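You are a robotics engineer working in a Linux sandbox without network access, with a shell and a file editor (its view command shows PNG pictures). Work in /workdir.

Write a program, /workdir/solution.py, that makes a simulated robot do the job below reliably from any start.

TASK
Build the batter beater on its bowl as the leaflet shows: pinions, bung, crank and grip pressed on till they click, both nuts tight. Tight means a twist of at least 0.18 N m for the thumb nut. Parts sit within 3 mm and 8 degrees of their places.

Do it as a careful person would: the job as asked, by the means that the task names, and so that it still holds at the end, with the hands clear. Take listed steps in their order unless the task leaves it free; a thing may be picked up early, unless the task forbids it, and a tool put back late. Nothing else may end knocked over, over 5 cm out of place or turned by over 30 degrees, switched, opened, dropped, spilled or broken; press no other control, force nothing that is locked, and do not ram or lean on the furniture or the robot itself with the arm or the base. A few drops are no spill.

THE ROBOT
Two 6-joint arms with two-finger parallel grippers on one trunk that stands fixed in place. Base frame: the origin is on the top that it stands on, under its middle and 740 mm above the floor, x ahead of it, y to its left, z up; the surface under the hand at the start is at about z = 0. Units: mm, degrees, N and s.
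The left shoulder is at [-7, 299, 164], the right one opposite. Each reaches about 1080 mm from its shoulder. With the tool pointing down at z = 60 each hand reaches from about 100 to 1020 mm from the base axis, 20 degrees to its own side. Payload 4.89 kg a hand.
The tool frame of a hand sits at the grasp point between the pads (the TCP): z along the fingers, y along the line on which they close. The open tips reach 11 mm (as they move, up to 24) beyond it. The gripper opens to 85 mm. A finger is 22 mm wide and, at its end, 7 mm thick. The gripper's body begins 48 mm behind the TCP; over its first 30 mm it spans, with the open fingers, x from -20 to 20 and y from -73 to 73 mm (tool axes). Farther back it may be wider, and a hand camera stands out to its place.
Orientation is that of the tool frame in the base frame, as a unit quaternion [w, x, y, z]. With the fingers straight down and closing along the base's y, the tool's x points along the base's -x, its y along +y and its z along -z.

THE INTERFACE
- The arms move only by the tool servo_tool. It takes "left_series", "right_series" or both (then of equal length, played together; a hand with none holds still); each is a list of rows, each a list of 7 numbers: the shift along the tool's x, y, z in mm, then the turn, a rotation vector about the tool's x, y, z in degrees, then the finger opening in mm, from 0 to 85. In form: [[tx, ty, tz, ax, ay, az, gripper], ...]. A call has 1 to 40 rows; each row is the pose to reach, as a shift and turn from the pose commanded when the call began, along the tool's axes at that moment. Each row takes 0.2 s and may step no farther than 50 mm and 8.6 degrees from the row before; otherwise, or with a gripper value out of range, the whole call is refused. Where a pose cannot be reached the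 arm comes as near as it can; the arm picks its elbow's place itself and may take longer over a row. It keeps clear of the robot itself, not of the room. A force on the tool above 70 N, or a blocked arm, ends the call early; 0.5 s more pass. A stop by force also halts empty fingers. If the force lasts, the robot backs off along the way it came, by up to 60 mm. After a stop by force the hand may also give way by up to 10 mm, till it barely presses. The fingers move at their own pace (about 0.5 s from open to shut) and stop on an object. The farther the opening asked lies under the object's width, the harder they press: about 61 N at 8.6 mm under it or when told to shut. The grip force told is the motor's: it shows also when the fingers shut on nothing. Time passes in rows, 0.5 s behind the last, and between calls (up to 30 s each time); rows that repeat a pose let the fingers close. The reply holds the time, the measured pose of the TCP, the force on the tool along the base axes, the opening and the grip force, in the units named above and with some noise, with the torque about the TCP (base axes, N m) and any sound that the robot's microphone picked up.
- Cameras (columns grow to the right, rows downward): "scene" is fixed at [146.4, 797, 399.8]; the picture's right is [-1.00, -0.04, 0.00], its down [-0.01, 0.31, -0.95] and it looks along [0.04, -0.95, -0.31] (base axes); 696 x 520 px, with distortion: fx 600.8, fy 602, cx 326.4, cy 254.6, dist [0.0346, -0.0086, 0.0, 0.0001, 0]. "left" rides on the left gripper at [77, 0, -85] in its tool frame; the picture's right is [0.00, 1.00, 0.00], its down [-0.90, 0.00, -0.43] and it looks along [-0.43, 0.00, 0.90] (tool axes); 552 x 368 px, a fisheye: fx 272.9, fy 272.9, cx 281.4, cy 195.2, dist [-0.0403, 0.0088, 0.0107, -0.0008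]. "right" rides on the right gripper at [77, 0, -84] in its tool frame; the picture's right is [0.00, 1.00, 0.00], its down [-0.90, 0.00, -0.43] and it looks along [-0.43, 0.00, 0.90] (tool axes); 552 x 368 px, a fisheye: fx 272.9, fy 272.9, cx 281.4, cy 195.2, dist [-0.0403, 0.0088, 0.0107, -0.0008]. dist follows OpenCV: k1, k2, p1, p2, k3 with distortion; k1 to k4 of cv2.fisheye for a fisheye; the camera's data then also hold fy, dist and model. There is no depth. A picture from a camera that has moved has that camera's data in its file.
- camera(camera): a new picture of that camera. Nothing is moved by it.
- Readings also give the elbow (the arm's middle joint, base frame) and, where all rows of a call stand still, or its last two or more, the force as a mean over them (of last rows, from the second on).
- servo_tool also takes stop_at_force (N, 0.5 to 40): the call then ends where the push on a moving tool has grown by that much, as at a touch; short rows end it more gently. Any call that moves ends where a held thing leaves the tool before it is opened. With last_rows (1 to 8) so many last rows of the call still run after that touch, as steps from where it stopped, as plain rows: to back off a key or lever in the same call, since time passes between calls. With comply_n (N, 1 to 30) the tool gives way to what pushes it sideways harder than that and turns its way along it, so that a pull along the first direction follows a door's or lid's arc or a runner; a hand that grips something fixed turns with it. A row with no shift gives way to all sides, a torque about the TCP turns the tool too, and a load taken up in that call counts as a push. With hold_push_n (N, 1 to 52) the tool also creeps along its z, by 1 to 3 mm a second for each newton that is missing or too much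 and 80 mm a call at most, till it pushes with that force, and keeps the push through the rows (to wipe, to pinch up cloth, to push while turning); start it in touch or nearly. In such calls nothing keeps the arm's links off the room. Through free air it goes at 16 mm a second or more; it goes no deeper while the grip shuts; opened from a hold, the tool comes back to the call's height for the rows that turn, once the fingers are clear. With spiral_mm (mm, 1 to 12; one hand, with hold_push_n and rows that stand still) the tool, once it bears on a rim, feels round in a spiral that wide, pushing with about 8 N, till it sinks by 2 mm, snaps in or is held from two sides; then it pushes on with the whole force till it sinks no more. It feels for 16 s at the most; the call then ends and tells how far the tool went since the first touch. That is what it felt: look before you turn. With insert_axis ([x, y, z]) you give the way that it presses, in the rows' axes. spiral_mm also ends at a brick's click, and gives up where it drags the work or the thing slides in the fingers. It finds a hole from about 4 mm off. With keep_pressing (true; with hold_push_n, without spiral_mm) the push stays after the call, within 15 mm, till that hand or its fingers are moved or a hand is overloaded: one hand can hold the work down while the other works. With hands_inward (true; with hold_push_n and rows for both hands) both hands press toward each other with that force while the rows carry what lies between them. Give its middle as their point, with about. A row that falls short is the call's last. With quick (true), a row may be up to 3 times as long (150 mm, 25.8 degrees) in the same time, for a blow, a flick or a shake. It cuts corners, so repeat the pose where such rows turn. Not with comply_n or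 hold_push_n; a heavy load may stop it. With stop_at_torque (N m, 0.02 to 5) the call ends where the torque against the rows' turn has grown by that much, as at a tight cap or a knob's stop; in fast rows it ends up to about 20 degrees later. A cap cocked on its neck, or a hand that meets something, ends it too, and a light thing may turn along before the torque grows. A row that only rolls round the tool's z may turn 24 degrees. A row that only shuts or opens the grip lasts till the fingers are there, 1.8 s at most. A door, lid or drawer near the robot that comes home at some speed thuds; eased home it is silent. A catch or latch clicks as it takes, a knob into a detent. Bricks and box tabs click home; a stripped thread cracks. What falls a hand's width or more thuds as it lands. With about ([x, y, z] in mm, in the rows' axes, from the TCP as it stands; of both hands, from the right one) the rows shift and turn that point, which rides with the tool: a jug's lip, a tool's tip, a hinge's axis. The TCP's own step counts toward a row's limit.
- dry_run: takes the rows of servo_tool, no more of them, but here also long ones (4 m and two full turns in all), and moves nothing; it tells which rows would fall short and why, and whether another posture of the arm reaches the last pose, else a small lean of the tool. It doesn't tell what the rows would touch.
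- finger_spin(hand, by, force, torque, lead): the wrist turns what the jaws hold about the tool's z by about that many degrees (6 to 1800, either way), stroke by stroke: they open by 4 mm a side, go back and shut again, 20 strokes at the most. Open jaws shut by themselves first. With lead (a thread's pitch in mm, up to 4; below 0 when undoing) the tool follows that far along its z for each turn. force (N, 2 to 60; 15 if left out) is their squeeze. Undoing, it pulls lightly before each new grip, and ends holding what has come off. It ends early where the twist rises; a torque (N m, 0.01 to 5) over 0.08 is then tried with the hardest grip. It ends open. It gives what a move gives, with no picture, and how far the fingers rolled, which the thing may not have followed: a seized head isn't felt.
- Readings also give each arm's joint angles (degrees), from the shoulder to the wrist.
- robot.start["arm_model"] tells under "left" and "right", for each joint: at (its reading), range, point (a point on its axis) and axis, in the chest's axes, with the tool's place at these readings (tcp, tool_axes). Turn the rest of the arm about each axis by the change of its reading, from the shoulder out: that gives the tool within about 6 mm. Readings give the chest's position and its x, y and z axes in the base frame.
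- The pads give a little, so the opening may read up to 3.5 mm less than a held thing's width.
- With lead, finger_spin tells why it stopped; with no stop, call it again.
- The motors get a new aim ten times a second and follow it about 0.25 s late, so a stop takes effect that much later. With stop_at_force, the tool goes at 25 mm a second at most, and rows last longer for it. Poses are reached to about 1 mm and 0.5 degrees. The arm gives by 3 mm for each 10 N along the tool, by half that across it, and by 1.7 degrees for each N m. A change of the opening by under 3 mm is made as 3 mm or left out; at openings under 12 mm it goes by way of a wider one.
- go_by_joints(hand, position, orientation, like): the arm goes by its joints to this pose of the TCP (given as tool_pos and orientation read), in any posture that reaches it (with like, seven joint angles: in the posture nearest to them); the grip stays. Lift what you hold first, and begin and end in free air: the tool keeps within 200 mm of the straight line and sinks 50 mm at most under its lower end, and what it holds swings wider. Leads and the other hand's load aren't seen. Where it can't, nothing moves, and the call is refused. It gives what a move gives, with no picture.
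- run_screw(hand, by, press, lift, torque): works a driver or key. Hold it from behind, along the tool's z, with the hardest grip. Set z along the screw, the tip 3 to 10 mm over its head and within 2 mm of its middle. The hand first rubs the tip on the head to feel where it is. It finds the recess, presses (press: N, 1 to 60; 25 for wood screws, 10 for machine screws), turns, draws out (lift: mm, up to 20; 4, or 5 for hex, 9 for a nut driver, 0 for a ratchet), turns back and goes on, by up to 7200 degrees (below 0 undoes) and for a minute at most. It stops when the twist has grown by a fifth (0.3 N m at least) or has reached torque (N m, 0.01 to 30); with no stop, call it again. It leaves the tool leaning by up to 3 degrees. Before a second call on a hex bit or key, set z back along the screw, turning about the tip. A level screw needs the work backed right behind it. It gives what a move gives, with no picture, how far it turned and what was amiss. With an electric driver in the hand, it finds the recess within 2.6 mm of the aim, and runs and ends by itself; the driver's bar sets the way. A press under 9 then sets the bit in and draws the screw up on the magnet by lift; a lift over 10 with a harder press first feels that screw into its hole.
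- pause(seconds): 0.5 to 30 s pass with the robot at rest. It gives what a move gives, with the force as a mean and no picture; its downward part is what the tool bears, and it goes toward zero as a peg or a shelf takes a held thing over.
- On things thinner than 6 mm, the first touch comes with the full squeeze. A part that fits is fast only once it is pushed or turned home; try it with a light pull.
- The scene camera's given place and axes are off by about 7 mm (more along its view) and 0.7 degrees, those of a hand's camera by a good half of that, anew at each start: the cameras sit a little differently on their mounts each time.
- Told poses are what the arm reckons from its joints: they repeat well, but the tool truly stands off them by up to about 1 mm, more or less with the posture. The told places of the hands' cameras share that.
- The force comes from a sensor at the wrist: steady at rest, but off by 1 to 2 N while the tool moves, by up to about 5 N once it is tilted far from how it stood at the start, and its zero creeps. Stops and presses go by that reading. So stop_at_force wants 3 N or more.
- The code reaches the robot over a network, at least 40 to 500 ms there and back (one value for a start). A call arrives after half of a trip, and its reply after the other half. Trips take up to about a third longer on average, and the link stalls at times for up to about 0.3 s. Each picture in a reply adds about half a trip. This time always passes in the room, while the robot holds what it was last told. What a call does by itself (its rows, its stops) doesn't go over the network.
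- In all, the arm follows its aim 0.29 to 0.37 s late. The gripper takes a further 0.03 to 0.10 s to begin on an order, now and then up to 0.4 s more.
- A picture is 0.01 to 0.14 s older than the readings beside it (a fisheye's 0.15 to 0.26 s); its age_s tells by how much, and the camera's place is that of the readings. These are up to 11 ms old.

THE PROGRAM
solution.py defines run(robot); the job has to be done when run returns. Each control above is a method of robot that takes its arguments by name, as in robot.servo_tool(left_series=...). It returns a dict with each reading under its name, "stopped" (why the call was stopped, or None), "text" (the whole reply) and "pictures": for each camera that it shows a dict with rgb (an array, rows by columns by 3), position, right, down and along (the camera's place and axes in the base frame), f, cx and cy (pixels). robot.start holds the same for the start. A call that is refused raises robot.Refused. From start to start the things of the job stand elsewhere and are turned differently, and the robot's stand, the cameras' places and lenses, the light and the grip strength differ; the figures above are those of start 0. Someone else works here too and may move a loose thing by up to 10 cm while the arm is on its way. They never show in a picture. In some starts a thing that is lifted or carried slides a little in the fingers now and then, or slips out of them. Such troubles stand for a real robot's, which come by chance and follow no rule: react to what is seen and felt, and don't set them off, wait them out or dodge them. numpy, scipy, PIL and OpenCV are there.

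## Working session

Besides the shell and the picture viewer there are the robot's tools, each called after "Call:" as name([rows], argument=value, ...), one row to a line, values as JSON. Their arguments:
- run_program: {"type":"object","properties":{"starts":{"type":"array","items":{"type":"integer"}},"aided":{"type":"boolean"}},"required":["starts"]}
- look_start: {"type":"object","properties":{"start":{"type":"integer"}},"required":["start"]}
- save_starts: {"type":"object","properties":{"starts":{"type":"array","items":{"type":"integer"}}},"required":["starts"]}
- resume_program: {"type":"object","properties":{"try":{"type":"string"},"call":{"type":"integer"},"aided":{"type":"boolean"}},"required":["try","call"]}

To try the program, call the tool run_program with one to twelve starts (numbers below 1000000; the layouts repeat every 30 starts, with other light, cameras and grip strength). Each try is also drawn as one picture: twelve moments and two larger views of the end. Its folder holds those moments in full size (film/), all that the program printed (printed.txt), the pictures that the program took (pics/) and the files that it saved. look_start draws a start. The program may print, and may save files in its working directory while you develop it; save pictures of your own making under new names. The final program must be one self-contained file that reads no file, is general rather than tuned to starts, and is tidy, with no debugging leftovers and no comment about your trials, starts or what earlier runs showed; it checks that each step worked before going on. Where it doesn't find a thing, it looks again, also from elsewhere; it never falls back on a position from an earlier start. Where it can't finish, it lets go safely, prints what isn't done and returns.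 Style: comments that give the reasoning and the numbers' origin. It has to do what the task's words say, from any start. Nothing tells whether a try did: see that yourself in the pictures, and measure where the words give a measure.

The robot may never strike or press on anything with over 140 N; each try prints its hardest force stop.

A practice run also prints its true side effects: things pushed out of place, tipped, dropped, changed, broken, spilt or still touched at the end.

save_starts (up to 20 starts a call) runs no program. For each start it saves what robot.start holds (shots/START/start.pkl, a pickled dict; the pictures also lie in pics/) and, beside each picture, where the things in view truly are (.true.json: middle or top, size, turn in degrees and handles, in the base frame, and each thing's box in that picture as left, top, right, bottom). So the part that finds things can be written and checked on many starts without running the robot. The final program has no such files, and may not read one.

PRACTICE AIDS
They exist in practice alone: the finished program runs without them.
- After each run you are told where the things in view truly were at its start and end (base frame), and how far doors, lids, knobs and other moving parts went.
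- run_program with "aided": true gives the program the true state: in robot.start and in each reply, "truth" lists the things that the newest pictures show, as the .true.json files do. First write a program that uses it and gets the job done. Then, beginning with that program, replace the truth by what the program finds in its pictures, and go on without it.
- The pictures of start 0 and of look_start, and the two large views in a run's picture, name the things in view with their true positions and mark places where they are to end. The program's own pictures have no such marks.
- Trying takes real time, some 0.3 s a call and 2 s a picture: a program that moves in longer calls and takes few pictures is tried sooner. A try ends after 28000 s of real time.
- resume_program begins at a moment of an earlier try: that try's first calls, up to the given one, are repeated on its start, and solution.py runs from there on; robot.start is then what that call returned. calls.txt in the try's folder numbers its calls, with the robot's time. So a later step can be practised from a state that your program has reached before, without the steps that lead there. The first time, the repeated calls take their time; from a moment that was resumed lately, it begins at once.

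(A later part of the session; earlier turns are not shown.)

```bash
cd /workdir && sed -n 1,350p sol/task.py
```

```text
# ---------------------------------------------------------------- the leaflet

@dataclass
class Step:
    """Putting one part on. Places and heights are in the frame of the work: the bowl's, from step 4 the deck's."""
    shape: Shape
    place: tuple
    entry: float  # height of the part's origin at which it begins to go on
    seat: float  # and at which it sits
    width: float  # of the part where the jaws take it
    tips: float  # height of the fingertips over its origin
    yaw: float = -90.0  # of the hand, chosen so that the fingers pass what is on the deck by then
    click: tuple = None  # to press it home: finger opening, shift away from the deck's middle, height of its top face


DECK_HEIGHT = 93.5  # the 88 mm bowl and the deck's plate
NUT_PITCH, NUT_TRAVEL = 1.0, 6.0  # M6 studs; the nut goes 6 mm from the thread's start to the bridge
TIGHT = 0.18  # N m, as the task says
STROKE_START, STROKE_END = -55, -222  # the yaws between which the left wrist turns freely over the deck

ON_BOWL = [*(Step(WHISK, xy, 20, 4.5, 12.8, 67, 90) for xy in SOCKETS),
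           Step(DECK, (0, 0), 125.5, DECK_HEIGHT, 12.1, 2, 180)]
ON_DECK = [*(Step(BUSH, xy, 19, -5.5, 19, 7.5) for xy in SOCKETS),
           Step(BUNG, FILLER, 0, -7, 23.5, 9, click=(0, 0, 17)),
           Step(WASHER, (0, 0), 21, 0, 21, 1.5, -125),
           Step(GEAR, (0, 0), 21, 8.7, 12.1, 20),
           *(Step(PINION, xy, 19, 8.5, 28, 2, click=(12, 3, 10.2)) for xy in SOCKETS),
           *(Step(POST, xy, 44.5, 0, 15.3, 10, -180) for xy in STUDS),
           Step(BRIDGE, (0, 0), 64.7, 27, 26, 1.5, -180),
           *(Step(NUT, xy, 44.5, 41.5, 25.2, 4) for xy in STUDS),
           Step(CRANK, (0, 0), 64.7, 52.5, 19.2, 2, click=(12, 0, 14)),
           Step(GRIP, CRANK_PIN, 76.3, 61, 23.6, 14, click=(0, 0, 33.3))]


# ---------------------------------------------------------------- the hands

SETTLE = 2  # rows of rest before a picture: the arm lags by 0.37 s and the picture by 0.26 s at most


class Setback(Exception):
    """This attempt at a step failed; another may work."""


class Slipped(Setback):
    """The part has left the jaws."""


def persist(attempts, action, *arguments):
    for left in reversed(range(attempts)):
        try:
            return action(*arguments)
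        except Setback as setback:
            if not left:
                raise Trouble(setback) from None
            print(f'Trying again: {setback}.')


def raised(pose, by):
    return rigid(z=by) @ pose


def upright(pose, z):
    return rigid(*pose[:2, 3], z, yaw_of(pose))


def clearance(tool, gap, things):
    """Least level distance from the things to a hand that comes straight down to this pose."""
    tip = tip_reach(gap)
    corners = [(11, gap / 2, tip), (11, gap / 2 + 9, tip), (11, gap / 2 + 16, tip - 20), (11, gap / 2 + 32, tip - 40),
               (20, 45, -48), (20, 73, -48), (38, 45, -80), (38, 38, -120), (38, 38, -160)]  # finger, linkage, body, wrist
    points = [(k * x, side * y, z) for x, y, z in corners for k in (-1, 0, 1) for side in (-1, 1)]
    points = apply(tool, points + [(x, y, -65) for x in (50, 75, 100) for y in (-20, 0, 20)])  # the camera
    least = np.inf
    for shape, pose in things:
        local = apply(np.linalg.inv(pose), points)[:, None]
        gaps = np.linalg.norm(local[..., :2] - shape.solids[:, :2], axis=2) - shape.solids[:, 2]
        least = min(least, np.where(local[..., 2] < shape.solids[:, 4] + 2, gaps, np.inf).min())
    return least


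def leaning_grips(shape, before, after):
    """The width of a fallen part, and two tool frames in its frame with which it can be tipped from one tilt to the
    other about the line on which the jaws close. The hand leans by 30 degrees at most while its camera is underneath,
    and the corners of the fingertips stay 1.5 mm over the ground in both stances. Tall parts are taken by the shaft."""
    floors = {tilt: 1.5 - height for tilt, height in shape.falls.items()} | {0: 0.6 * shape.top if shape.top > 40 else 1.5}
    _, y, radius, _, _ = shape.solids[shape.solids[:, 4] > floors[0] + 3].T
    low, high, side, grips = (y - radius).min(), (y + radius).max(), np.sign(before), []
    ups = np.array([tipped(tilt)[2, :3] for tilt in (before, after)])
    for tilt, yaw in ((before - 30 * side, 90 + 90 * side), (after + 30 * side, 90 - 90 * side)):
        grip = tipped(-tilt) @ tool_frame([0, 0, 0, yaw, 0, 0])
        heights = [floors[before], floors[after]] + 11 * np.abs(ups @ grip[:3, 0])
        grip[:3, 3] = np.linalg.solve([*ups, (0, 1, 0)], [*heights, (low + high) / 2])
        grips.append(grip @ rigid(z=-tip_reach(high - low)))
    return high - low, grips


class Hand(Arm):
    """An arm with its camera and with what it holds."""

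    def __init__(self, robot, hand):
        super().__init__(robot, hand)
        self.side = 1 if hand == 'left' else -1
        self.yaw = -90.0 * self.side  # the middle of the yaws at which this wrist works over the kit
        self.mount = np.eye(4)
        self.load = None  # the Step of the part in the jaws
        self.held, self.source = np.eye(4), None  # its pose in the tool frame, and where it lay

    def pose_of(self, frame):
        return tool_pose(frame, 1.5 * self.yaw)

    def loads(self):
        return [(self.load.shape, self.frame @ self.held)] if self.load else []

    def hang(self):
        """How far the lowest of fingers and load is under the TCP."""
        return max([FINGER_TIP] + [self.pose[2] - apply(pose, [*shape.points, (0, 0, shape.bottom)])[:, 2].min() for shape, pose in self.loads()])

    def view(self):
        return View(self.robot.camera(camera=self.hand)['pictures'][self.hand], self.mount, self.frame, self.gap)

    def look(self, *way, **options):
        self.move(*way, rest=SETTLE, **options)
        return self.view()

    def move(self, *way, **options):
        went = super().move(*way, **options)
        if self.load and self.gap < self.load.width - 5:
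            name, self.load = self.load.shape.name, None
            raise Slipped(f'the {name} slipped out')
        return went

    def let_go(self):
        """Take the push off, so that the arm doesn't spring forward; then open the jaws and draw them clear."""
        self.load, (x, y, z) = None, self.aim[:3]
        eased = [[x, y, self.pose[2] + 0.3]] * 3 if self.push() else []
        self.move(*eased, self.gap + 8, [x, y, max(z, self.pose[2]) + 15], step=8)

    def parking_way(self):
        """From over the bowl to behind the own shoulder, where the other arm can reach across."""
        return [[x, y * self.side, z, self.yaw, 0, 0] for x, y, z in ((170, 110, 480), (100, 120, 620), (-20, 170, 680), (-130, 240, 680))]


# ---------------------------------------------------------------- the job

# Where a camera is held, in turn, to look for things: over the left board, the right board, and the top between them.
LEFT_BOARD, RIGHT_BOARD, MIDDLE = (130, 215), (130, -215), (190, 0)
BOWL_ROOM = 163.0  # x of the bowl from which the deck and the hand clear the camera mast, whose bracket ends at x = 73
WHOLE_BOWL = round_part('bowl', [(73, 0, DECK_HEIGHT)])


class Job:
    def __init__(self, robot):
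        self.left, self.right = Hand(robot, 'left'), Hand(robot, 'right')
        self.base, self.work = BOWL, None  # what parts are put on, and its pose
        self.built = []  # (shape, pose in the frame of the work)
        self.loose = []  # (shape, pose) as last seen
        self.fell = {}  # the kinds of part that may no longer stand upright, and where to look for them
        self.barred = []  # the hand's goals on the way to which it got stuck
        self.to_do = ON_BOWL + ON_DECK
        self.screwed = 0.0  # how far the present nut has been run down

    # ---- getting about

    def top(self):
        """The height of the tallest thing: at first the whisks on their board."""
        tops = [self.work[2, 3] + pose[2, 3] + shape.top for shape, pose in self.built]
        return max(tops + [BOARD + WHISK.top if self.base is BOWL else DECK_HEIGHT + DECK.top])

    def route(self, hand, goal):
        """Waypoints up, across 25 mm over everything, and down to the goal."""
        high = max(self.top() + 25 + hand.hang(), goal[2])
        up = [[*hand.aim[:2], high]] if hand.aim[2] < high - 1 else []
        return up + [[*goal[:2], high, *goal[3:]]] + [goal] * int(goal[2] < high - 1)

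    def look_at(self, hand, xy, z, yaw=None, **options):
        """A picture with the camera, which sits 77 mm beside the TCP, nearly over xy."""
        yaw = hand.yaw if yaw is None else yaw
        return hand.look(*self.route(hand, [*(np.add(xy, 50 * heading(yaw))), z, yaw, 0, 0]), **options)

    # ---- finding things

    def calibrate(self, hand, deck):
        """Find how the camera sits, from pictures of the deck. Turning the hand shows the camera's shift, shifting
        it the camera's turn. The first turn is small; each picture then tells where to look in the next."""
        views = []
        for turn, height, shift in ((1, 150, (0, 0)), (1.25, 110, (0, 0)), (1.6, 150, (60, 0)), (2, 100, (0, 0)),
                                    (2, 150, (0, -60)), (2.35, 125, (40, 20))):
            views.append(self.look_at(hand, deck[:2, 3] + shift, deck[2, 3] + height, hand.yaw * turn, opening=60))
            for _ in range(2):
                deck = fit(DECK, deck, views, (5, 5, 0, 0, 0, 5), 12, mount_slack=(4, 4, 6, 0.6, 0.6, 0.6))
        scores = [likeness(DECK, deck, [view]) for view in views]
        if min(scores) < max(DECK.least, 0.8 * max(scores)):
            hand.mount[:] = np.eye(4)
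            return None
        return deck

    def prepare_camera(self, hand, height, sights):
        # The camera may sit a centimetre nearer or farther than told, and the deck then looks higher or lower.
        heights = height + np.arange(-12, 13, 6)
        for xy in sights * 2:
            view = self.look_at(hand, xy, height + 210, opening=60)
            for _, deck in find(DECK, [view], heights, around(rigid(*xy), 160), count=1)[:1]:
                deck = self.calibrate(hand, upright(deck, height - DECK.bottom))
                if deck is not None:
                    return deck
        raise Trouble('the deck was not found')

    def survey(self, hand, xy):
        """Look for the parts that are still to go on, round xy and from three places."""
        views = [self.look_at(hand, np.add(xy, offset), 215, opening=60) for offset in ((55, 15), (-45, 15), (0, -40))]
        kinds = {step.shape for step in self.to_do if (step in ON_BOWL) == (self.base is BOWL)}
        work, seen = [(self.model(), self.work)], []
        for shape in kinds:
            finds = find(shape, views, (BOARD, 0), around(rigid(*xy), 190))
            if shape in self.fell:
                finds += find_fallen(shape, views, (BOARD, 0), around(rigid(*xy), 150))
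            finds = [item for item in finds if apart(item[1], self.work) > 70]
            if shape in self.fell and self.base is DECK:
                finds += [item for search in (find, find_fallen) for item in search(shape, views, [DECK_HEIGHT], around(self.work, 60), work)]
            seen += [(score, shape, pose) for score, pose in finds]
        # Where two finds overlap, the likelier one stands; the grip is wood on wood and looks a little like anything.
        self.loose = []
        for _, shape, pose in sorted(seen, key=lambda item: (item[1] is GRIP, -item[0])):
            room = sum(step.shape is shape for step in self.to_do) - sum(kind is shape for kind, _ in self.loose)
            if room and all(overlap(shape, pose, *other) < 0 for other in self.loose + self.parts_on()):
                self.loose.append((shape, pose))

    def locate(self, hand, shape):
        """Where such a part was last seen; if nowhere, its board and the top are searched."""
        board = np.array(LEFT_BOARD if shape in (WHISK, DECK, BRIDGE) else RIGHT_BOARD)
        for xy in [None, self.fell.get(shape, board), board + (40, 0), MIDDLE, board * (1.8, 0.6), board * (1.6, 1.4), board * (1, -1)]:
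            if xy is not None:
                self.survey(hand, xy)
            for kind, pose in self.loose:
                if kind is shape:
                    return pose
            if xy is not None:
                self.fell.setdefault(shape, board)
        raise Trouble(f'no {shape.name} was found')

    def model(self):
        return joined(DECK, self.built) if self.base is DECK else BOWL

    def parts_on(self):
        return [(shape, self.work @ pose) for shape, pose in self.built]

    def refit_work(self, hand, view, pose):
        """Take the pose of the work from this picture, if it shows it near the given one."""
        model, others = self.model(), hand.loads()
        pose = fit(model, upright(pose, DECK_HEIGHT * (self.base is DECK)), [view], (3, 3, 0.3, 0, 0, 1), 5, others)
        pose = max((pose @ rigid(yaw=yaw) for yaw in np.arange(-15, 16, 1.5)), key=lambda p: likeness(model, p, [view], others))
        pose = fit(model, pose, [view], (1, 1, 0.5, 0.1, 0.1, 1), 2.5, others)
        if likeness(model, pose, [view], others) < model.least:
            return False
        # The bowl looks the same when turned half round; it keeps the yaw that is nearer to the last.
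        yaw = 0 if self.work is None else yaw_of(self.work)
        self.work = pose @ rigid(yaw=180 * (self.base is BOWL and abs(wrap(yaw_of(pose) - yaw)) > 90))
        return True

    def search_work(self, hand, view, xy):
        model = self.model()
        seen = find(model, [view], [DECK_HEIGHT * (self.base is DECK) + model.bottom], around(rigid(*xy), 150), hand.loads(), 2)
        return any(self.refit_work(hand, view, pose) for _, pose in seen)

    def find_work(self, hand):
        """Search for the bowl, with what is on it, from high over the middle and then from either side."""
        for offset in ((0, 0), (0, 70), (0, -70), (70, 0)):
            xy = np.add(MIDDLE, offset)
            if self.search_work(hand, self.look_at(hand, xy, self.top() + 70 + hand.hang()), xy):
                return
        raise Trouble('the bowl was not found')

    def see_work(self, hand, view, tolerance=4):
        """Bring the pose of the work up to date. False if it has moved, so that the hand isn't where it should be."""
        before = self.work
        if not (self.refit_work(hand, view, before) or self.search_work(hand, view, before[:2, 3])):
            self.find_work(hand)
            return False
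        return apart(before, self.work) < tolerance and abs(wrap(yaw_of(before) - yaw_of(self.work))) < tolerance

    def whisk_lean(self, hand, view, socket):
        """How far a whisk's tip stands from the axis of its socket, in the frame of the work."""
        pose = self.work @ rigid(*socket, DECK_HEIGHT * (self.base is BOWL))
        face = [(*(1.6 * heading(a)), WHISK_TIP.top) for a in range(0, 360, 30)]

        def merit(tip):
            # The shoulder below has much the same outline, but only the tip is plain grey within it.
            colours = view.sample(view.project(apply(tip, face))[None])
            return likeness(WHISK_TIP, tip, [view], hand.loads()) - 2 * colours.std() / (colours.mean() + 10)

        tip = max((pose @ rigid(*sunflower(i, 0.33)) for i in range(350)), key=merit)
        return (np.linalg.inv(pose) @ fit(WHISK_TIP, tip, [view], (0.5, 0.5, 0, 0, 0, 0), 1.5, hand.loads()))[:2, 3]

    def turned_part(self, hand, view, shape, span, slack):
        """The pose on the work of a built part that may have turned on its shaft by up to span degrees."""
        pose, others = self.work @ next(pose for kind, pose in self.built if kind is shape), hand.loads()
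        pose = max((pose @ rigid(yaw=yaw) for yaw in np.arange(-span, span, 1.5)), key=lambda p: likeness(shape, p, [view], others))
        return np.linalg.inv(self.work) @ fit(shape, pose, [view], slack, others=others)

    # ---- taking a part

    def grasp_frame(self, step, pose, yaw, pitch):
        """The tool frame that has the fingertips round the part, at the allowed yaw that is nearest to the given one."""
        if step.shape.period:
            yaw += wrap(yaw_of(pose) + step.yaw - yaw, step.shape.period)
        return tool_frame([*pose[:2, 3], pose[2, 3] + step.tips, yaw, pitch, 0]) @ rigid(z=-FINGER_TIP)

    def choose_way(self, hand, frames, opening):
        """The number of the first of these tool frames that clears the neighbours and that the arm reaches."""
        things = [*self.loose, (WHOLE_BOWL, upright(self.work, 0)), (self.model(), self.work), *self.parts_on()]
        rooms = [min(clearance(frame, opening, things), 3) for frame in frames]
        for i in sorted(range(len(frames)), key=lambda i: -rooms[i]):
            goal = hand.pose_of(frames[i])
            if rooms[i] > -2 and all(np.abs(goal - other).max() > 4 for other in self.barred) and hand.reaches(*self.route(hand, goal)):
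                return i
        raise Setback('the hand found no way to the part')

    def reach_down(self, hand, goal):
        if not hand.move(goal + [0, 0, 60, 0, 0, 0], goal, step=5, rest=SETTLE, stop_at_force=5):
            self.barred.append(goal)
            raise Setback('the fingers met something on their way down')

    def shut_on(self, hand, step, pose, goal):
        centring = [goal] * 3 if np.linalg.norm(goal[:3] - hand.pose[:3]) > 0.8 else []
        hand.move(*centring, 0)
        if abs(hand.gap - step.width) > 3:
            gap = hand.gap
            hand.let_go()
            raise Setback(f'the jaws shut to {gap:.1f} mm on the {step.shape.name}')
        hand.load, hand.held = step, np.linalg.inv(hand.frame) @ pose

    def take(self, hand, step, pose):
        """Take a standing part from above; the hand leans a little only where the other arm's foot is in the way."""
        shape, ways = step.shape, [(hand.yaw * turn, pitch) for pitch in (0, 5, -5, 10, -10) for turn in (1, 1.5, 2, 0.65, 2.35)]
        way = ways[self.choose_way(hand, [self.grasp_frame(step, pose, *way) for way in ways], step.width + 16)]

        def goal(over):
            return hand.pose_of(raised(self.grasp_frame(step, pose, *way), over))

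        views = [hand.look(*self.route(hand, goal(70)), opening=step.width + 16)]
        seen = find(shape, views, [pose[2, 3] + shape.bottom], around(pose, 5), count=3, least=0.6 * shape.least)  # the hand shades it
        if not seen:
            raise Setback(f'the {shape.name} was no longer there')
        pose = seen[0][1]
        self.reach_down(hand, goal(0))
        # Seen from two heights, the part's height comes out as well, and so its place along the fingers' width.
        views.append(hand.view())
        pose = fit(shape, pose, views, (1, 1, 1, 0.2, 0.2, 3 * bool(shape.period)), 3.5)
```

```bash
cd /workdir && sed -n 351,700p sol/task.py
```

```text
        if likeness(shape, pose, views[1:]) < 0.5 * shape.least:
            raise Setback(f'the {shape.name} was not between the fingers')
        # Of the part's like turns, the one is kept that puts the hand at step.yaw over the work.
        extra = goal(0)[3] - step.yaw - yaw_of(pose)
        pose, middle = pose @ rigid(yaw=extra - (wrap(extra, shape.period) if shape.period else 0)), hand.held[1, 3]
        self.shut_on(hand, step, pose, goal(0))
        hand.held[1, 3], hand.source = np.clip(middle, -1, 1), pose  # the jaws centre it as they did the last part
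        hand.to_height(hand.aim[2] + 25, step=10)

    def tip_up(self, hand, step, pose):
        """Take a fallen part with a leaning hand and set it down with the hand leaning the other way: on its foot
        if it lay on its side, on its side if it stood on its head."""
        shape, before = step.shape, tilt_of(pose)
        after = 90 if before == 180 else 0
        width, grips = leaning_grips(shape, before, after)
        step, ground = replace(step, width=width), pose[2, 3] - shape.falls[before]
        ways = [(pose @ rigid(yaw=yaw), grip) for grip in grips for yaw in range(0, 360, 45 if before == 180 else 360)]
        pose, grip = ways[self.choose_way(hand, [pose @ grip for pose, grip in ways], width + 16)]
        views = [hand.look(*self.route(hand, hand.pose_of(raised(pose @ grip, 70))), opening=min(width + 16, 85))]
        pose = fit_fallen(shape, pose, views, 5)
        if likeness(shape, pose, views) < 0.6 * shape.least:
            raise Setback(f'the fallen {shape.name} was no longer there')
        self.reach_down(hand, hand.pose_of(pose @ grip))
        pose = fit_fallen(shape, pose, views + [hand.view()])
        self.shut_on(hand, step, pose, hand.pose_of(pose @ grip))
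        # Its own place is free again, and a whisk can stand nowhere else.
        spots = [hand.source[:3, 3]] * (hand.source is not None) + [(*shape.middle(pose)[:2], ground)] * (shape is not WHISK)
        places = [rigid(*spot, yaw) @ tipped(after, shape.falls.get(after, 0)) for spot in spots for yaw in range(0, 360, 30)]
        places.sort(key=lambda place: (place @ np.linalg.inv(hand.held))[0, 2] < -0.3)  # rather not lean toward the leaflet
        hand.source = pose
        hand.to_height(self.top() + 25 + FINGER_TIP + step.tips, step=20)
        hand.source = places[self.choose_way(hand, [place @ np.linalg.inv(hand.held) for place in places], width + 8)]
        self.fell[shape] = hand.source[:2, 3]
        self.put_back(hand)

    def fetch(self, hand, step):
        """Find the part and take it. After anything unforeseen, all loose parts are looked for anew."""
        for _ in range(3):
            pose = self.locate(hand, step.shape)
            self.loose = [item for item in self.loose if item[1] is not pose]
            try:
                if abs(tilt_of(pose)) < 45:
                    return self.take(hand, step, pose)
                self.tip_up(hand, step, pose)
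            except Setback:
                self.loose = []
                raise
            self.loose = []
        raise Setback(f'the {step.shape.name} did not stay on its foot')

    def refit_load(self, hand, view):
        """Bring the pose of the part in the jaws up to date. It can slide and swing between the pads, but one picture
        hardly tells such moves apart, so each freer kind of move has to match it clearly better."""
        shape, start = hand.load.shape, view.tool @ hand.held
        pads = view.tool @ rigid(z=FINGER_TIP - 4)
        turn = 1.5 * bool(shape.period)

        def best(acrosses, downs, swings, slack, handicap):
            poses = [pads @ twist([across, 0, down, 0, swing, 0]) @ np.linalg.inv(pads) @ start
                     for across in acrosses for down in downs for swing in swings]
            pose = fit(shape, max(poses, key=lambda p: likeness(shape, p, [view])), [view], slack, about=pads)
            return likeness(shape, pose, [view]) - handicap, pose

        _, pose = max(best([0], [0], [0], (0, 0.3, 0.4, 0, 0, turn), 0),
                      best([0], range(-8, 15), [0], (0, 0.3, 1, 0, 0, turn), 0.03),
                      best(range(-12, 13, 2), range(-6, 15, 2), [0], (1.5, 0.3, 1.5, 0, 0, turn), 0.15),
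                      best(range(-9, 10, 3), range(0, 13, 3), range(-15, 16, 3), (1.5, 0.3, 1.5, 0.5, 2, turn), 0.2),
                      key=lambda option: option[0])
        hand.held = np.linalg.inv(view.tool) @ pose

    # ---- putting it on

    def tool_for(self, hand, place, z):
        """The hand's pose that has its part at this place and height on the work."""
        return hand.pose_of(self.work @ raised(place, z) @ np.linalg.inv(hand.held))

    def height_of_load(self, hand):
        return (np.linalg.inv(self.work) @ hand.frame @ hand.held)[2, 3]

    def target(self, hand, view, step):
        """The part's place on the work, and its place for entering: they differ where the peg has play."""
        place = entry = rigid(*step.place)
        if step.shape is BUSH:
            entry = rigid(*self.whisk_lean(hand, view, step.place)) @ place
        elif step.shape is PINION:
            # It meshes with the drive gear as that stands: 18 teeth against 10.
            gear = self.turned_part(hand, view, GEAR, 10, (0.3, 0.3, 0.3, 0, 0, 2))
            place = entry = rigid(*self.whisk_lean(hand, view, step.place)) @ place @ rigid(yaw=-1.8 * wrap(yaw_of(gear), GEAR.period))
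        elif step.shape is GRIP:
            crank = self.turned_part(hand, view, CRANK, 30, (0.3, 0.3, 0.7, 1.5, 1.5, 2))
            place = entry = rigid(*apply(crank, [*CRANK_PIN, CRANK.top])[:2])
        return place, entry

    def approach(self, hand, step):
        """Bring the part to 5 mm over its entry. Gives what target gives."""
        for _ in range(4):
            over = self.top() + 25 - step.shape.bottom - self.work[2, 3]
            view = hand.look(*self.route(hand, self.tool_for(hand, rigid(*step.place), over)))
            self.refit_load(hand, view)
            if not self.see_work(hand, view):
                continue
            place, entry = self.target(hand, view, step)
            view = hand.look(self.tool_for(hand, entry, over - 5), self.tool_for(hand, entry, step.entry + 5), step=5, stop_at_force=5)
            self.refit_load(hand, view)
            if self.see_work(hand, view):
                return place, entry
        raise Setback('the work did not stand still')

    def approach_with_deck(self, hand, step, tips):
        """The deck hides the bowl from above, so the bowl is checked from the side, on the way there."""
        before = self.work
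        aside = self.tool_for(hand, rigid(), self.top() + 40) + [0, 170, 0, 0, 0, 0]
        view = hand.look(*self.route(hand, aside))
        self.refit_load(hand, view)
        if not self.see_work(hand, view, 7):
            raise Setback('the bowl has moved')
        self.work, entry = before, rigid(*tips)
        self.refit_load(hand, hand.look(*self.route(hand, self.tool_for(hand, entry, step.entry + 15))))
        return rigid(), entry

    def line_up(self, hand, place, z):
        """Hold the part over its place. What the arm's rounding leaves is made up by leaning the tool a degree or so."""
        hand.move(self.tool_for(hand, place, z), step=5, stop_at_force=5)
        part = hand.frame @ hand.held
        miss = (self.work @ raised(place, z) - part)[:2, 3]
        if np.linalg.norm(miss) > 0.3:
            x, y = np.clip(np.degrees(miss / hand.hang()), -1.2, 1.2)
            leant = twist([0, 0, 0, y, -x, 0]) @ tool_frame(hand.aim)
            hand.move([*hand.aim[:3], *hand.pose_of(leant)[3:]])

    def lower(self, hand, place, height, end, margin):
        """Lower the part from height till it is within margin of end. Where it lands on a rim it is lifted and set
        down a little aside, in a sunflower's pattern: rubbing it about would drag the light bowl along."""
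        shape, middle, tries = hand.load.shape, np.zeros(2), 0
        while tries < 16:
            aside = sunflower(tries, 0.42)  # the fits have 0.5 mm of play
            offset = middle + aside
            turn = (-1) ** tries * math.degrees(np.linalg.norm(aside) / shape.radius) * bool(shape.period)
            self.line_up(hand, rigid(*offset) @ place @ rigid(yaw=turn), height + 2)
            hand.to_height(hand.aim[2] - (self.height_of_load(hand) - end + margin), step=2, stop_at_force=4)
            before, height, tries = height, self.height_of_load(hand), tries + 1
            if height < end + margin:
                return True
            if height < before - 4:  # past one rim and onto the next
                middle, tries = offset, 1
        return False

    def insert(self, hand, step, place, entry):
        """Where the peg leans, the part first catches its tip and then leads it upright."""
        height = step.entry + 1
        if entry is not place and self.lower(hand, entry, height, step.entry - 5, 2):
            height = self.height_of_load(hand) - 2
        # Until it is pressed, a part that clicks stays up to 4 mm over its seat.
        if not self.lower(hand, place, height, step.seat, min(5.5 if step.click else 3, 0.6 * (step.entry - step.seat))):
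            raise Setback(f'the {step.shape.name} did not go on')

    def put_back(self, hand):
        """Set the part down where it was taken."""
        shape, place, bottom = hand.load.shape, np.linalg.inv(self.work) @ hand.source, hand.source[2, 3] - self.work[2, 3]
        place = raised(place, -place[2, 3])
        hand.move(*self.route(hand, self.tool_for(hand, place, bottom + 25)))
        if shape is WHISK:  # its foot has to find the stand
            self.refit_load(hand, hand.look())
        self.lower(hand, place, bottom + 20, bottom, 3)
        hand.let_go()
        hand.to_height(hand.aim[2] + 45, step=15)
        self.loose = []

    def check_seat(self, hand, step, place):
        """Draw back and see the part on its seat, if need be from other places. Gives its pose on the work."""
        shape, seat, (x, y, _, yaw, _, _) = step.shape, raised(place, step.seat), hand.aim
        high = max(self.top(), self.work[2, 3] + step.seat + shape.top) + 25 + FINGER_TIP
        leans = [sunflower(i, 0.45) for i in range(70 if shape is WHISK else 1)]  # a whisk has 3.7 degrees of play
        for shift in (25, -15, 60):
            view = hand.look([*hand.aim[:2], high], [*((x, y) + shift * heading(yaw)), high + 10, yaw, 0, 0])
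            if shape is DECK:
                self.base, self.built = DECK, []
                self.see_work(hand, view)
                return np.eye(4)
            self.built.append((shape, seat))
            self.see_work(hand, view)
            others, lean = self.parts_on()[:-1], 0.5 * (shape is WHISK)
            pose = max((self.work @ seat @ twist([0, 0, 0, *angles, 0]) for angles in leans), key=lambda p: likeness(shape, p, [view], others))
            pose = fit(shape, pose, [view], (0.5, 0.5, 1.5, lean, lean, 3 * bool(shape.period)), 3.5, others)
            if likeness(shape, pose, [view], others) > 0.6 * shape.least:
                return np.linalg.inv(self.work) @ pose
            self.built.pop()
        self.fell[shape], self.loose = self.work[:2, 3], []
        raise Setback(f'the {shape.name} was not seen on its seat')

    def press(self, hand, step, place):
        """Press the part home with the fingertips; in the jaws it would slide before it clicks."""
        opening, outward, top = step.click
        xy = place[:2, 3] * (1 + outward / max(np.linalg.norm(place[:2, 3]), 1))
        x, y, z = apply(self.work, [*xy, step.seat + top + FINGER_TIP])
        hand.move(*self.route(hand, [x, y, z + 12, yaw_of(self.work) + step.yaw, 0, 0]), opening=opening, step=25)
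        if not hand.move([x, y, z + 7], [x, y, z - 3], step=2, stop_at_force=4) and hand.pose[2] < z + 6:
            for force in (20, 35, 45, 52):  # push fits take 5 to 45 N
                if 'snap' not in hand.sounds:
                    hand.move(rest=4, hold_push_n=force)
        hand.to_height(hand.pose[2] + 5, step=10)
        if 'snap' not in hand.sounds:
            raise Setback(f'the {step.shape.name} did not click')

    def nut_height(self, step):
        return self.work[2, 3] + step.seat - min(self.screwed, NUT_TRAVEL)

    def run_down(self, hand, step, place):
        """Turn the nut in strokes of the wrist till it sits down."""
        (x, y), opening, turning = (self.work @ place)[:2, 3], step.width + 8, True
        reach = step.tips + FINGER_TIP
        hand.move(*self.route(hand, [x, y, self.nut_height(step) + reach + 20, STROKE_START, 0, 0]), opening=opening)
        if not hand.move([x, y, self.nut_height(step) + reach], step=5, stop_at_force=5):
            raise Setback('the fingers met something on their way to the thumb nut')
        while turning and self.screwed < NUT_TRAVEL + 3:
            at = [x, y, self.nut_height(step) + reach]
            hand.move([*hand.aim[:2], at[2]], opening, [*at, hand.aim[3], 0, 0], *[[*at, STROKE_START]] * 2, 0, turn=20)
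            if abs(hand.gap - step.width) > 3:
                hand.let_go()
                raise Setback('the thumb nut was not between the jaws')
            # A stop by torque comes 0.25 s late, so the last turn is made slowly.
            pace = 20 if self.screwed < NUT_TRAVEL - 0.7 else 8
            turning = hand.move([*hand.aim[:3], STROKE_END], turn=pace, hold_push_n=7, stop_at_torque=0.1)
            self.screwed += NUT_PITCH * (STROKE_START - hand.pose[3]) / 360
        hand.let_go()

    def wring(self, hand, step):
        """Tighten the nut with the fingertips pressed on its top. Held in the jaws it would turn the light bowl along;
        a press of 42 N holds that fast, and the tips slip at about 0.008 N m a newton, before the thread can strip."""
        (x, y), z = hand.aim[:2], self.nut_height(step) + NUT.top + FINGER_TIP
        hand.move([x, y, z + 8, hand.aim[3], 0, 0], [x, y, z + 8, STROKE_START], 12, turn=20)
        if hand.move([x, y, z - 4], step=2, stop_at_force=4):
            raise Setback('the thumb nut was not under the fingers')
        hand.move(rest=4, hold_push_n=42)
        twists = []
        while len(twists) < 10 and sum(value > 1.5 * TIGHT for value in twists) < 2:
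            hand.move([*hand.aim[:3], hand.aim[3] - 5], turn=2.5, rest=2, hold_push_n=42)
            twists.append(hand.moment[2])
        hand.let_go()
        return sum(value > TIGHT + 0.04 for value in twists) >= 2  # one reading scatters by 0.02

    def tighten(self, hand, step, place):
        while self.screwed < NUT_TRAVEL + 3:
            self.run_down(hand, step, place)
            if self.wring(hand, step):
                self.built[-1] = NUT, raised(place, step.seat - NUT_TRAVEL)
                return
        raise Trouble('a thumb nut did not come tight')

    def make_room(self, hand):
        """Draw the bowl forward, away from the mast, with the shut fingers on the inside of its front wall."""
        for _ in range(3):
            self.see_work(hand, self.look_at(hand, self.work[:2, 3], 190))
            x, y = self.work[:2, 3]
            if x > BOWL_ROOM - 5:
                return
            # With their tips at z = 72 the fingers meet the wall 58.4 mm from the bowl's axis.
            hand.move(*self.route(hand, [x + 45, y, 130, 90, 0, 0]), opening=0)
            if hand.to_height(72 + FINGER_TIP, step=5, stop_at_force=5):
                hand.move([BOWL_ROOM + 58.4, y], step=4, stop_at_force=10)
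                hand.move([hand.aim[0] - 10, y], step=10)

    def put_on(self, hand, step):
        """Fetch the part and set it on its seat. Gives its place."""
        if hand.load:
            self.put_back(hand)  # taken anew, it sits in the jaws as it should
        tips = None
        if step.shape is DECK:
            view = self.look_at(hand, self.work[:2, 3] - 50 * heading(yaw_of(self.work) + step.yaw), 190, yaw_of(self.work) + step.yaw, opening=60)
            self.see_work(hand, view)
            tips = np.mean([self.whisk_lean(hand, view, xy) for xy in SOCKETS], 0)
        place = rigid(*step.place)
        try:
            self.fetch(hand, step)
            hand.sounds.clear()
            place, entry = self.approach(hand, step) if tips is None else self.approach_with_deck(hand, step, tips)
            self.insert(hand, step, place, entry)
        except Slipped:
            self.fell[step.shape], self.loose = hand.pose[:2], []
            if apart(hand.frame, self.work @ place) > 10:
                raise
            # From just over its place it may well have dropped onto its seat.
        hand.let_go()
        self.check_seat(hand, step, place)
        return place

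    def fasten(self, hand, step, place):
        try:
            if step.shape is NUT:
                self.tighten(hand, step, place)
            elif step.click and 'snap' not in hand.sounds:
                self.press(hand, step, place)
        except Setback:
            self.see_work(hand, self.look_at(hand, self.work[:2, 3], self.top() + 70))
            raise

    def do(self, hand, steps):
        for step in steps:
            place, self.screwed = persist(6, self.put_on, hand, step), 0.0
            persist(3, self.fasten, hand, step, place)
            self.to_do, self.barred = self.to_do[1:], []

    def build(self):
        """The right arm does what lies on the left board and the left arm the rest, since neither can fold to reach
        in front of its own shoulder."""
        left, right = self.left, self.right
        for hand in (left, right):
            hand.to_height(max(360, hand.aim[2]))
        left.move([330, 150, 380, -45, 0, 0], [260, 180, 400, -60], *left.parking_way())
        right.move([330, -400, 380, 20, 0, 0], [260, -180, 340, 60], [200, 0, 260, 90])
        self.prepare_camera(right, BOARD, [(90, 215), (150, 290), (150, 140)])
        self.find_work(right)
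        self.make_room(right)
        self.do(right, ON_BOWL)
        right.move(*self.route(right, [170, -60, 260, 90, 0, 0]), *right.parking_way())
        left.move(*left.parking_way()[-2::-1], [200, 0, 320])
        self.work = self.prepare_camera(left, DECK_HEIGHT + DECK.bottom, [self.work[:2, 3], MIDDLE])
        self.loose = []
        self.do(left, ON_DECK)
        self.look_at(left, self.work[:2, 3], 300, opening=60)

    def give_up(self):
        """Set down what is held and draw the hands clear."""
        for hand in (self.left, self.right):
            with contextlib.suppress(Setback, hand.robot.Refused):
                if hand.load:
                    self.put_back(hand)
                hand.to_height(max(hand.aim[2], 260))


def run(robot):
    job = Job(robot)
    try:
        job.build()
    except (Trouble, robot.Refused) as trouble:
        job.give_up()
        print(f'Stopped: {trouble}. Not done:', ', '.join(step.shape.name for step in job.to_do))
    else:
        print('The batter beater is built.')
```

```bash
cd /workdir && cat dev/log.py && cat p.sh mk.sh && ls dev && cat dev/x3.py && cat dev/sum.py && ls runs | tail -20
```

```text
# ---- development only
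import pickle as _pickle, traceback as _tb, builtins as _b
_LOG = open('log.txt', 'w', buffering=1)
def _log(*a): _b.print(*a, file=_LOG)
def print(*a): _b.print(f"[{_STATE['t']:.0f}s #{_STATE['n']} p{_STATE['pics']}]", *a); _log('PRINT', *a)
def _six(T): return np.round(np.r_[T[:3, 3], Rotation.from_matrix(T[:3, :3]).as_euler('xyz', degrees=True)], 2).tolist()
_move = Arm.move
def _logged(self, *way, **kw):
    ok = _move(self, *way, **kw)
    way = [w for w in way if not np.isscalar(w)]
    goal = np.r_[way[-1], [np.nan]*(6-len(way[-1]))] if way else np.full(6, np.nan)
    err = [round(float(e), 1) for e in self.pose-goal if e == e]
    opts = {k: round(v, 2) for k, v in kw.items() if k not in ('step', 'turn', 'rest')}
    _log(f"  {self.hand[0]} {_STATE['t']:.0f}s #{_STATE['n']}", np.round(self.pose, 1).tolist(), 'err', err, 'F', self.force.tolist(), 'Mz', self.moment[2], 'gap', self.gap, _STATE['gf'].get(self.hand), opts or '', _STATE['extra'] or '', 'STOP' if self.stopped else '')
    return ok
Arm.move = _logged
_STATE = dict(t=0, n=0, pics=0, gf={}, extra=None, truth=None, tool={}, gap={}, job=None)
class _Spy:
    def __init__(self, robot): self._r = robot
    def __getattr__(self, name):
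        f = getattr(self._r, name)
        if name not in ('servo_tool', 'camera', 'dry_run', 'pause', 'finger_spin', 'go_by_joints'): return f
        def call(**kw):
            rep = f(**kw); _STATE['n'] += 1
            if 'time_s' in rep: _STATE['t'] = rep['time_s']
            if name == 'dry_run': _log('  dry', rep['text'][:90])
            if 'left_gripper_force' in rep and name != 'camera':
                for h in ('left', 'right'):
                    _STATE['gf'][h] = rep[h+'_gripper_force']; _STATE['tool'][h] = rep[h+'_tool_pos'], rep[h+'_orientation']; _STATE['gap'][h] = rep[h+'_finger_gap']
                skip = ('text', 'pictures', 'truth', 'chest axes', 'chest position', 'stopped', 'head pan, tilt')
                _STATE['extra'] = {k[:16]: ('force' if isinstance(v, str) and 'changed by as much' in v else str(v)[:80]) for k, v in rep.items() if k not in skip and not k.startswith(('left_', 'right_', 'time')) and 'allow a turn' not in k}
            if name == "camera" and kw["camera"] != "scene":
                h = kw['camera']; d = dict(rep['pictures'][h]); t = rep.get('truth')
                _STATE['truth'] = d['truth'] = (t['things'] if isinstance(t, dict) else t) or []
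                d['tool'] = _STATE['tool'].get(h); d['gap'] = _STATE['gap'].get(h); d['hand'] = h; d['call'] = _STATE['n']
                j = _STATE['job']
                if j:
                    H = getattr(j, h); d['mount'] = H.mount.copy(); d['work'] = j.work; d['held'] = H.held if H.load else None; d['load'] = H.load and H.load.shape.name
                    d['built'] = [(s.name, p) for s, p in j.built]; d['base'] = j.base.name; d['todo'] = len(j.to_do); d['mounts'] = j.left.mount.copy(), j.right.mount.copy()
                d['png'] = cv2.imencode('.png', d.pop('rgb'))[1]
                _pickle.dump(d, open(f"p{_STATE['pics']:03d}.pkl", 'wb')); _log(f"  pic p{_STATE['pics']:03d} #{_STATE['n']}"); _STATE['pics'] += 1
            return rep
        return call
def _wrap(cls, name, before=None, after=None):
    f = getattr(cls, name)
    def g(self, *a, **k):
        if before: _log(before(self, *a, **k))
        r = f(self, *a, **k)
        if after: _log(after(self, r, *a, **k))
        return r
    setattr(cls, name, g)
_like = likeness
def likeness(shape, pose, views, others=()):
    _STATE['like'] = r = _like(shape, pose, views, others); return r
_find = find
def find(*a, **k):
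    r = _find(*a, **k); _STATE['found'] = [round(float(x[0]), 2) for x in r]; return r
def _tr(name): return [(t['centre'], t['yaw'], t['tilt']) for t in _STATE['truth'] or [] if name in t['name']]
_init = Job.__init__
def _ji(self, robot): _init(self, robot); _STATE['job'] = self
Job.__init__ = _ji
_wrap(Job, 'put_on', lambda s, h, st: f'==== {st.shape.name} {st.place} t={_STATE["t"]:.0f} #{_STATE["n"]}')
for _n in ('tip_up', 'take', 'approach', 'press', 'run_down', 'make_room', 'find_work', 'wring', 'put_back', 'search_work'): _wrap(Job, _n, lambda *a, _n=_n, **k: f'-- {_n}')
_wrap(Job, 'insert', lambda *a: '-- insert', lambda s, r, h, st, *a: f'* inserted {st.shape.name} height {s.height_of_load(h):.1f} seat {st.seat}')
_wrap(Job, 'calibrate', None, lambda s, r, h, d: f'* calibrated {_six(h.mount)} deck {r is not None and _six(r)} {_tr("deck")}')
_wrap(Job, 'survey', None, lambda s, r, *a: '* survey ' + ' | '.join(f'{k.name} {np.round(p[:3,3],1).tolist()} {yaw_of(p):.0f} t{tilt_of(p)}' for k, p in s.loose))
_wrap(Job, 'refit_work', None, lambda s, r, *a: f'* work {r} {s.work is not None and _six(s.work)} like {_STATE["like"]:.2f} {_tr("deck" if s.base is DECK else "bowl")}')
_wrap(Job, 'refit_load', None, lambda s, r, h, v: f'* held {_six(np.diag([1., -1, -1, 1]) @ h.held)} like {_like(h.load.shape, v.tool @ h.held, [v]):.2f}')
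_wrap(Job, 'whisk_lean', None, lambda s, r, *a: f'* peg {np.round(r, 2)} {_STATE["found"]}')
_wrap(Job, 'turned_part', None, lambda s, r, *a: f'* turned {_six(r)}')
_wrap(Job, 'wring', None, lambda s, r, *a: f'* wrung {r}')
_wrap(Job, 'choose_way', None, lambda s, r, h, fr, o: f'* grasp {np.round(h.pose_of(fr[r])[3:5], 1)}')
_wrap(Job, 'check_seat', None, lambda s, r, h, st, pl: f'* seat {st.shape.name} {_six(r)} like {_STATE["like"]:.2f} {_tr(st.shape.name.split()[-1])}')
_wrap(Job, 'line_up', None, lambda s, r, h, pl, z: f'  lined {np.round(pl[:2, 3], 2)} miss {np.round((np.linalg.inv(s.work) @ h.frame @ h.held)[:2, 3] - pl[:2, 3], 2)} z {z:.1f}')
_run = run
def run(robot):
    try: _run(_Spy(robot))
    except Exception: _log(_tb.format_exc()); _b.print(_tb.format_exc()[-600:])
#!/bin/bash
# run a python snippet from stdin with the dev helpers loaded
cd /workdir/dev && (echo "from r import *"; cat) > /workdir/dev/_s.py && python _s.py
#!/bin/sh
cd /workdir; cat sol/head.py sol/motion.py sol/shapes.py sol/vision.py sol/task.py dev/log.py $1 > solution.py; python -m py_compile solution.py && python -m pyflakes solution.py 2>/dev/null; true
_s.py
a1.py
a2.py
a3.py
aid.py
base.py
base2.py
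cal0r.pkl
cal20l.pkl
cal20r.pkl
cal_005r.json
cal_006_start11.json
cal_007_start14.json
e1.py
e2.py
e3.py
e4.py
ed.py
g1.py
g2.py
g3.py
geo.py
lg.sh
log.py
m.py
meas.py
r.py
s1.py
show.py
sum.py
t.py
t1.py
t2.py
t3.py
t4.py
t5.py
t6.py
t7.py
t8.py
t9.py
tips.py
v1.py
vis.py
x1.py
x2.py
x3.py


def run(robot):
    robot = _Spy(robot)
    l = Arm(robot, 'left', -200); l.opening = 0
    def show(tag):
        rep = robot.camera(camera='scene'); t = rep['truth']; t = t['things'] if isinstance(t, dict) else t
        _log(tag, [(x['name'][-4:], x['centre'], x['yaw']) for x in t if x['name'] in ('thumb nut', 'gear deck') and x['centre'][2] > 30])
    show('start')
    x, y = l.aim[:2]
    l.move(33, [x, y, 185]); l.move([x, y, 185, -55, 0, 0], 12, turn=20)
    l.move([x, y, 172], [x, y, 160], step=2, stop_at_force=4)
    for press in (30, 50):
        l.move(rest=4, hold_push_n=press)
        show(f'pressed {press}')
        for i in range(12):
            l.move([*l.aim[:3], l.aim[3] - 4], turn=2, rest=2, hold_push_n=press)
            if i % 3 == 2: show('')
    l.to_height(200)
    show('end')
"""short digest of runs: python sum.py 26"""
import sys, glob, re, numpy as np
for d in sorted(glob.glob(f'/workdir/runs/{int(sys.argv[1]):03d}_start*')):
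    if len(sys.argv) > 2 and d.split('start')[1] not in sys.argv[2:]: continue
    out = []; cur = None; grip = 0
    for ln in open(d + '/log.txt'):
        if ln.startswith('===='):
            cur = dict(name=ln[5:].split(' (')[0].split()[-1], pecks=0, z=[], ev=[], strokes=0, mz=0); out.append(cur)
        elif cur is None: continue
        elif ln.startswith('  lined'): cur['pecks'] += 1
        elif ln.startswith('* held'): cur['z'].append(eval(ln[7:ln.index(']') + 1]))
        elif ln.startswith('PRINT') and 'built' not in ln: cur['ev'].append('!' + ln[6:].strip().replace('Trying again: ', '')[:60])
        elif ln.startswith('Traceback'): cur['ev'].append('!CRASH')
        elif ln.startswith('* work False'): cur['ev'].append('lost')
        elif ln.startswith('* grasp') and abs(float(ln[9:].strip('[] \n').split()[1])) > 1: cur['ev'].append('p')
        elif ln.startswith('  l ') or ln.startswith('  r '):
            m = re.search(r"gap \S+ (\S+)", ln); grip = max(grip, float(m[1]) if m[1] != 'None' else 0)
            if 'snap' in ln:
                m = re.search(r"hold_push_n': (\d+)", ln); cur['ev'].append('snap' + (m[1] if m else '0'))
            elif 'heard' in ln: cur['ev'].append(re.search(r"'heard': '([^']*)", ln)[1])
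            if 'stop_at_torque' in ln: cur['strokes'] += 1
            if cur['name'] == 'nut': cur['mz'] = max(cur['mz'], float(re.search(r'Mz (\S+)', ln)[1]))
            if 'out of' in ln or 'short' in ln: cur['ev'].append('SHORT')
    def f(c):
        s = f"{c['name']}:{c['pecks']}"
        if c['z']:
            z = np.array(c['z'])[:, :3]; dz = z[-1] - z[0]
            if np.abs(dz).max() > 1.8 or abs(z[-1][0]) > 2.5: s += f' slid{dz[[0, 2]].round().tolist()}x{z[-1][0]:.0f}'
        if c['strokes']: s += f" {c['strokes']}x{c['mz']}"
        return ' '.join([s] + c['ev'])
    print(d.split('/')[-1], f'grip {grip:.0f}', '|', ' | '.join(map(f, out)))
028_start31
028_start32
028_start33
028_start35
028_start36
028_start37
028_start38
028_start40
029_start31
029_start32
029_start35
030_start31
031_start32
031_start33
031_start35
031_start36
031_start37
031_start38
031_start40
031_start41
```

```bash
cd /workdir && cat dev/r.py && cat dev/_s.py && ./mk.sh && ls runs/031_start33 | head -30 && cat runs/031_start33/printed.txt
```

```text
"""views of a logged run"""
from t import *
import t as _t
exec(open('/workdir/sol/task.py').read(), _t._m.__dict__)
globals().update({k: v for k, v in _t._m.__dict__.items() if not k.startswith('__')})
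SH = {s.name: s for s in (BOWL, WHISK, DECK, BUSH, BUNG, WASHER, GEAR, PINION, POST, BRIDGE, NUT, CRANK, GRIP)}
def rv(run, start, n):
    d = pic(run, start, n); v = view(d, d['mount']); v.d = d
    v.load = (SH[d['load']], v.tool @ d['held']) if d['load'] else None
    v.built = [(SH[k], p) for k, p in d['built']]; v.work = d['work']
    v.model = joined(DECK, v.built) if d['base'] == 'deck' else BOWL
    return v
def tip(v, half=45, size=380, items=(), label=None, gamma=0.8, dz=24):
    return overlay(v, list(items), centre=v.project(apply(v.tool, [0, 0, dz])), half=half, size=size, label=label, gamma=gamma)
def mk(v):
    j=Job.__new__(Job); j.base=DECK if v.d['base']=='deck' else BOWL; j.work=v.work; j.built=v.built
    h=Hand.__new__(Hand); h.frame=v.tool; h.pose=tool_pose(v.tool,-135); h.load=None
    if v.load:
        h.load=next(s for s in ON_BOWL+ON_DECK if s.shape is v.load[0]); h.held=v.d['held']
    return j,h
from r import *
import re,glob
print([tilt_of(rigid(1,2,3,40)@tipped(t)) for t in (0,90,-90,180,113,-180)])
for sh in (BUSH,GEAR,CRANK,WHISK,NUT):
  for b in sh.falls:
    a=90 if b==180 else 0; w,G=leaning_grips(sh,b,a)
    for g in G:
        o=[]
        for t in (b,a):
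            T=tipped(t,sh.falls.get(t,0))@g; r=tip_reach(w)
            o+=[tool_pose(T,0)[3:5].round(), round(apply(T,[(11,0,r),(-11,0,r)])[:,2].min(),1), round(apply(T,[77,0,-85])[2])]
        print(sh.name,b,round(w,1),*o)
# fallen crank
V=[rv(31,36,n) for n in (119,120,121)]; t=time.time()
print([(round(float(s),2),CRANK.middle(p).round(),tilt_of(p)) for s,p in find_fallen(CRANK,V,(10,0),around(rigid(225,-113),150))],time.time()-t)
# whisk seat scores: present / absent
out=[]
for d in sorted(glob.glob('/workdir/runs/031_start*')):
    L=open(d+'/log.txt').read().split('\n'); s=int(d.split('start')[1]); k=0
    for i,l in enumerate(L):
        if l.startswith('* inserted whisk'):
            n=int(next(re.match(r'  pic p(\d+)',x)[1] for x in L[i:] if x.startswith('  pic'))); v=rv(31,s,n); j,h=mk(v); j.refit_work(h,v,v.work)
            for q in range(k,2):
                seat=j.work@rigid(*SOCKETS[q],4.5); p=max((seat@twist([0,0,0,*sunflower(i,.45),0]) for i in range(70)),key=lambda p:likeness(WHISK,p,[v]))
                out.append((q==k,round(float(likeness(WHISK,fit(WHISK,p,[v],(.5,.5,1.5,.5,.5,0),3.5),[v])),2)))
            k+=1
print(sorted(out))
calls.txt
film
film.png
log.txt
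p000.pkl
p001.pkl
p002.pkl
p003.pkl
p004.pkl
p005.pkl
p006.pkl
p007.pkl
p008.pkl
p009.pkl
p010.pkl
p011.pkl
p012.pkl
p013.pkl
p014.pkl
p015.pkl
p016.pkl
p017.pkl
p018.pkl
p019.pkl
p020.pkl
p021.pkl
p022.pkl
p023.pkl
p024.pkl
p025.pkl
[132s #62 p22] Trying again: the whisk was not seen on its seat.
[175s #80 p31] Stopped: no whisk was found. Not done: whisk, deck, bush, bush, bung, washer, drive gear, pinion, pinion, post, post, bridge, thumb nut, thumb nut, crank, grip
```

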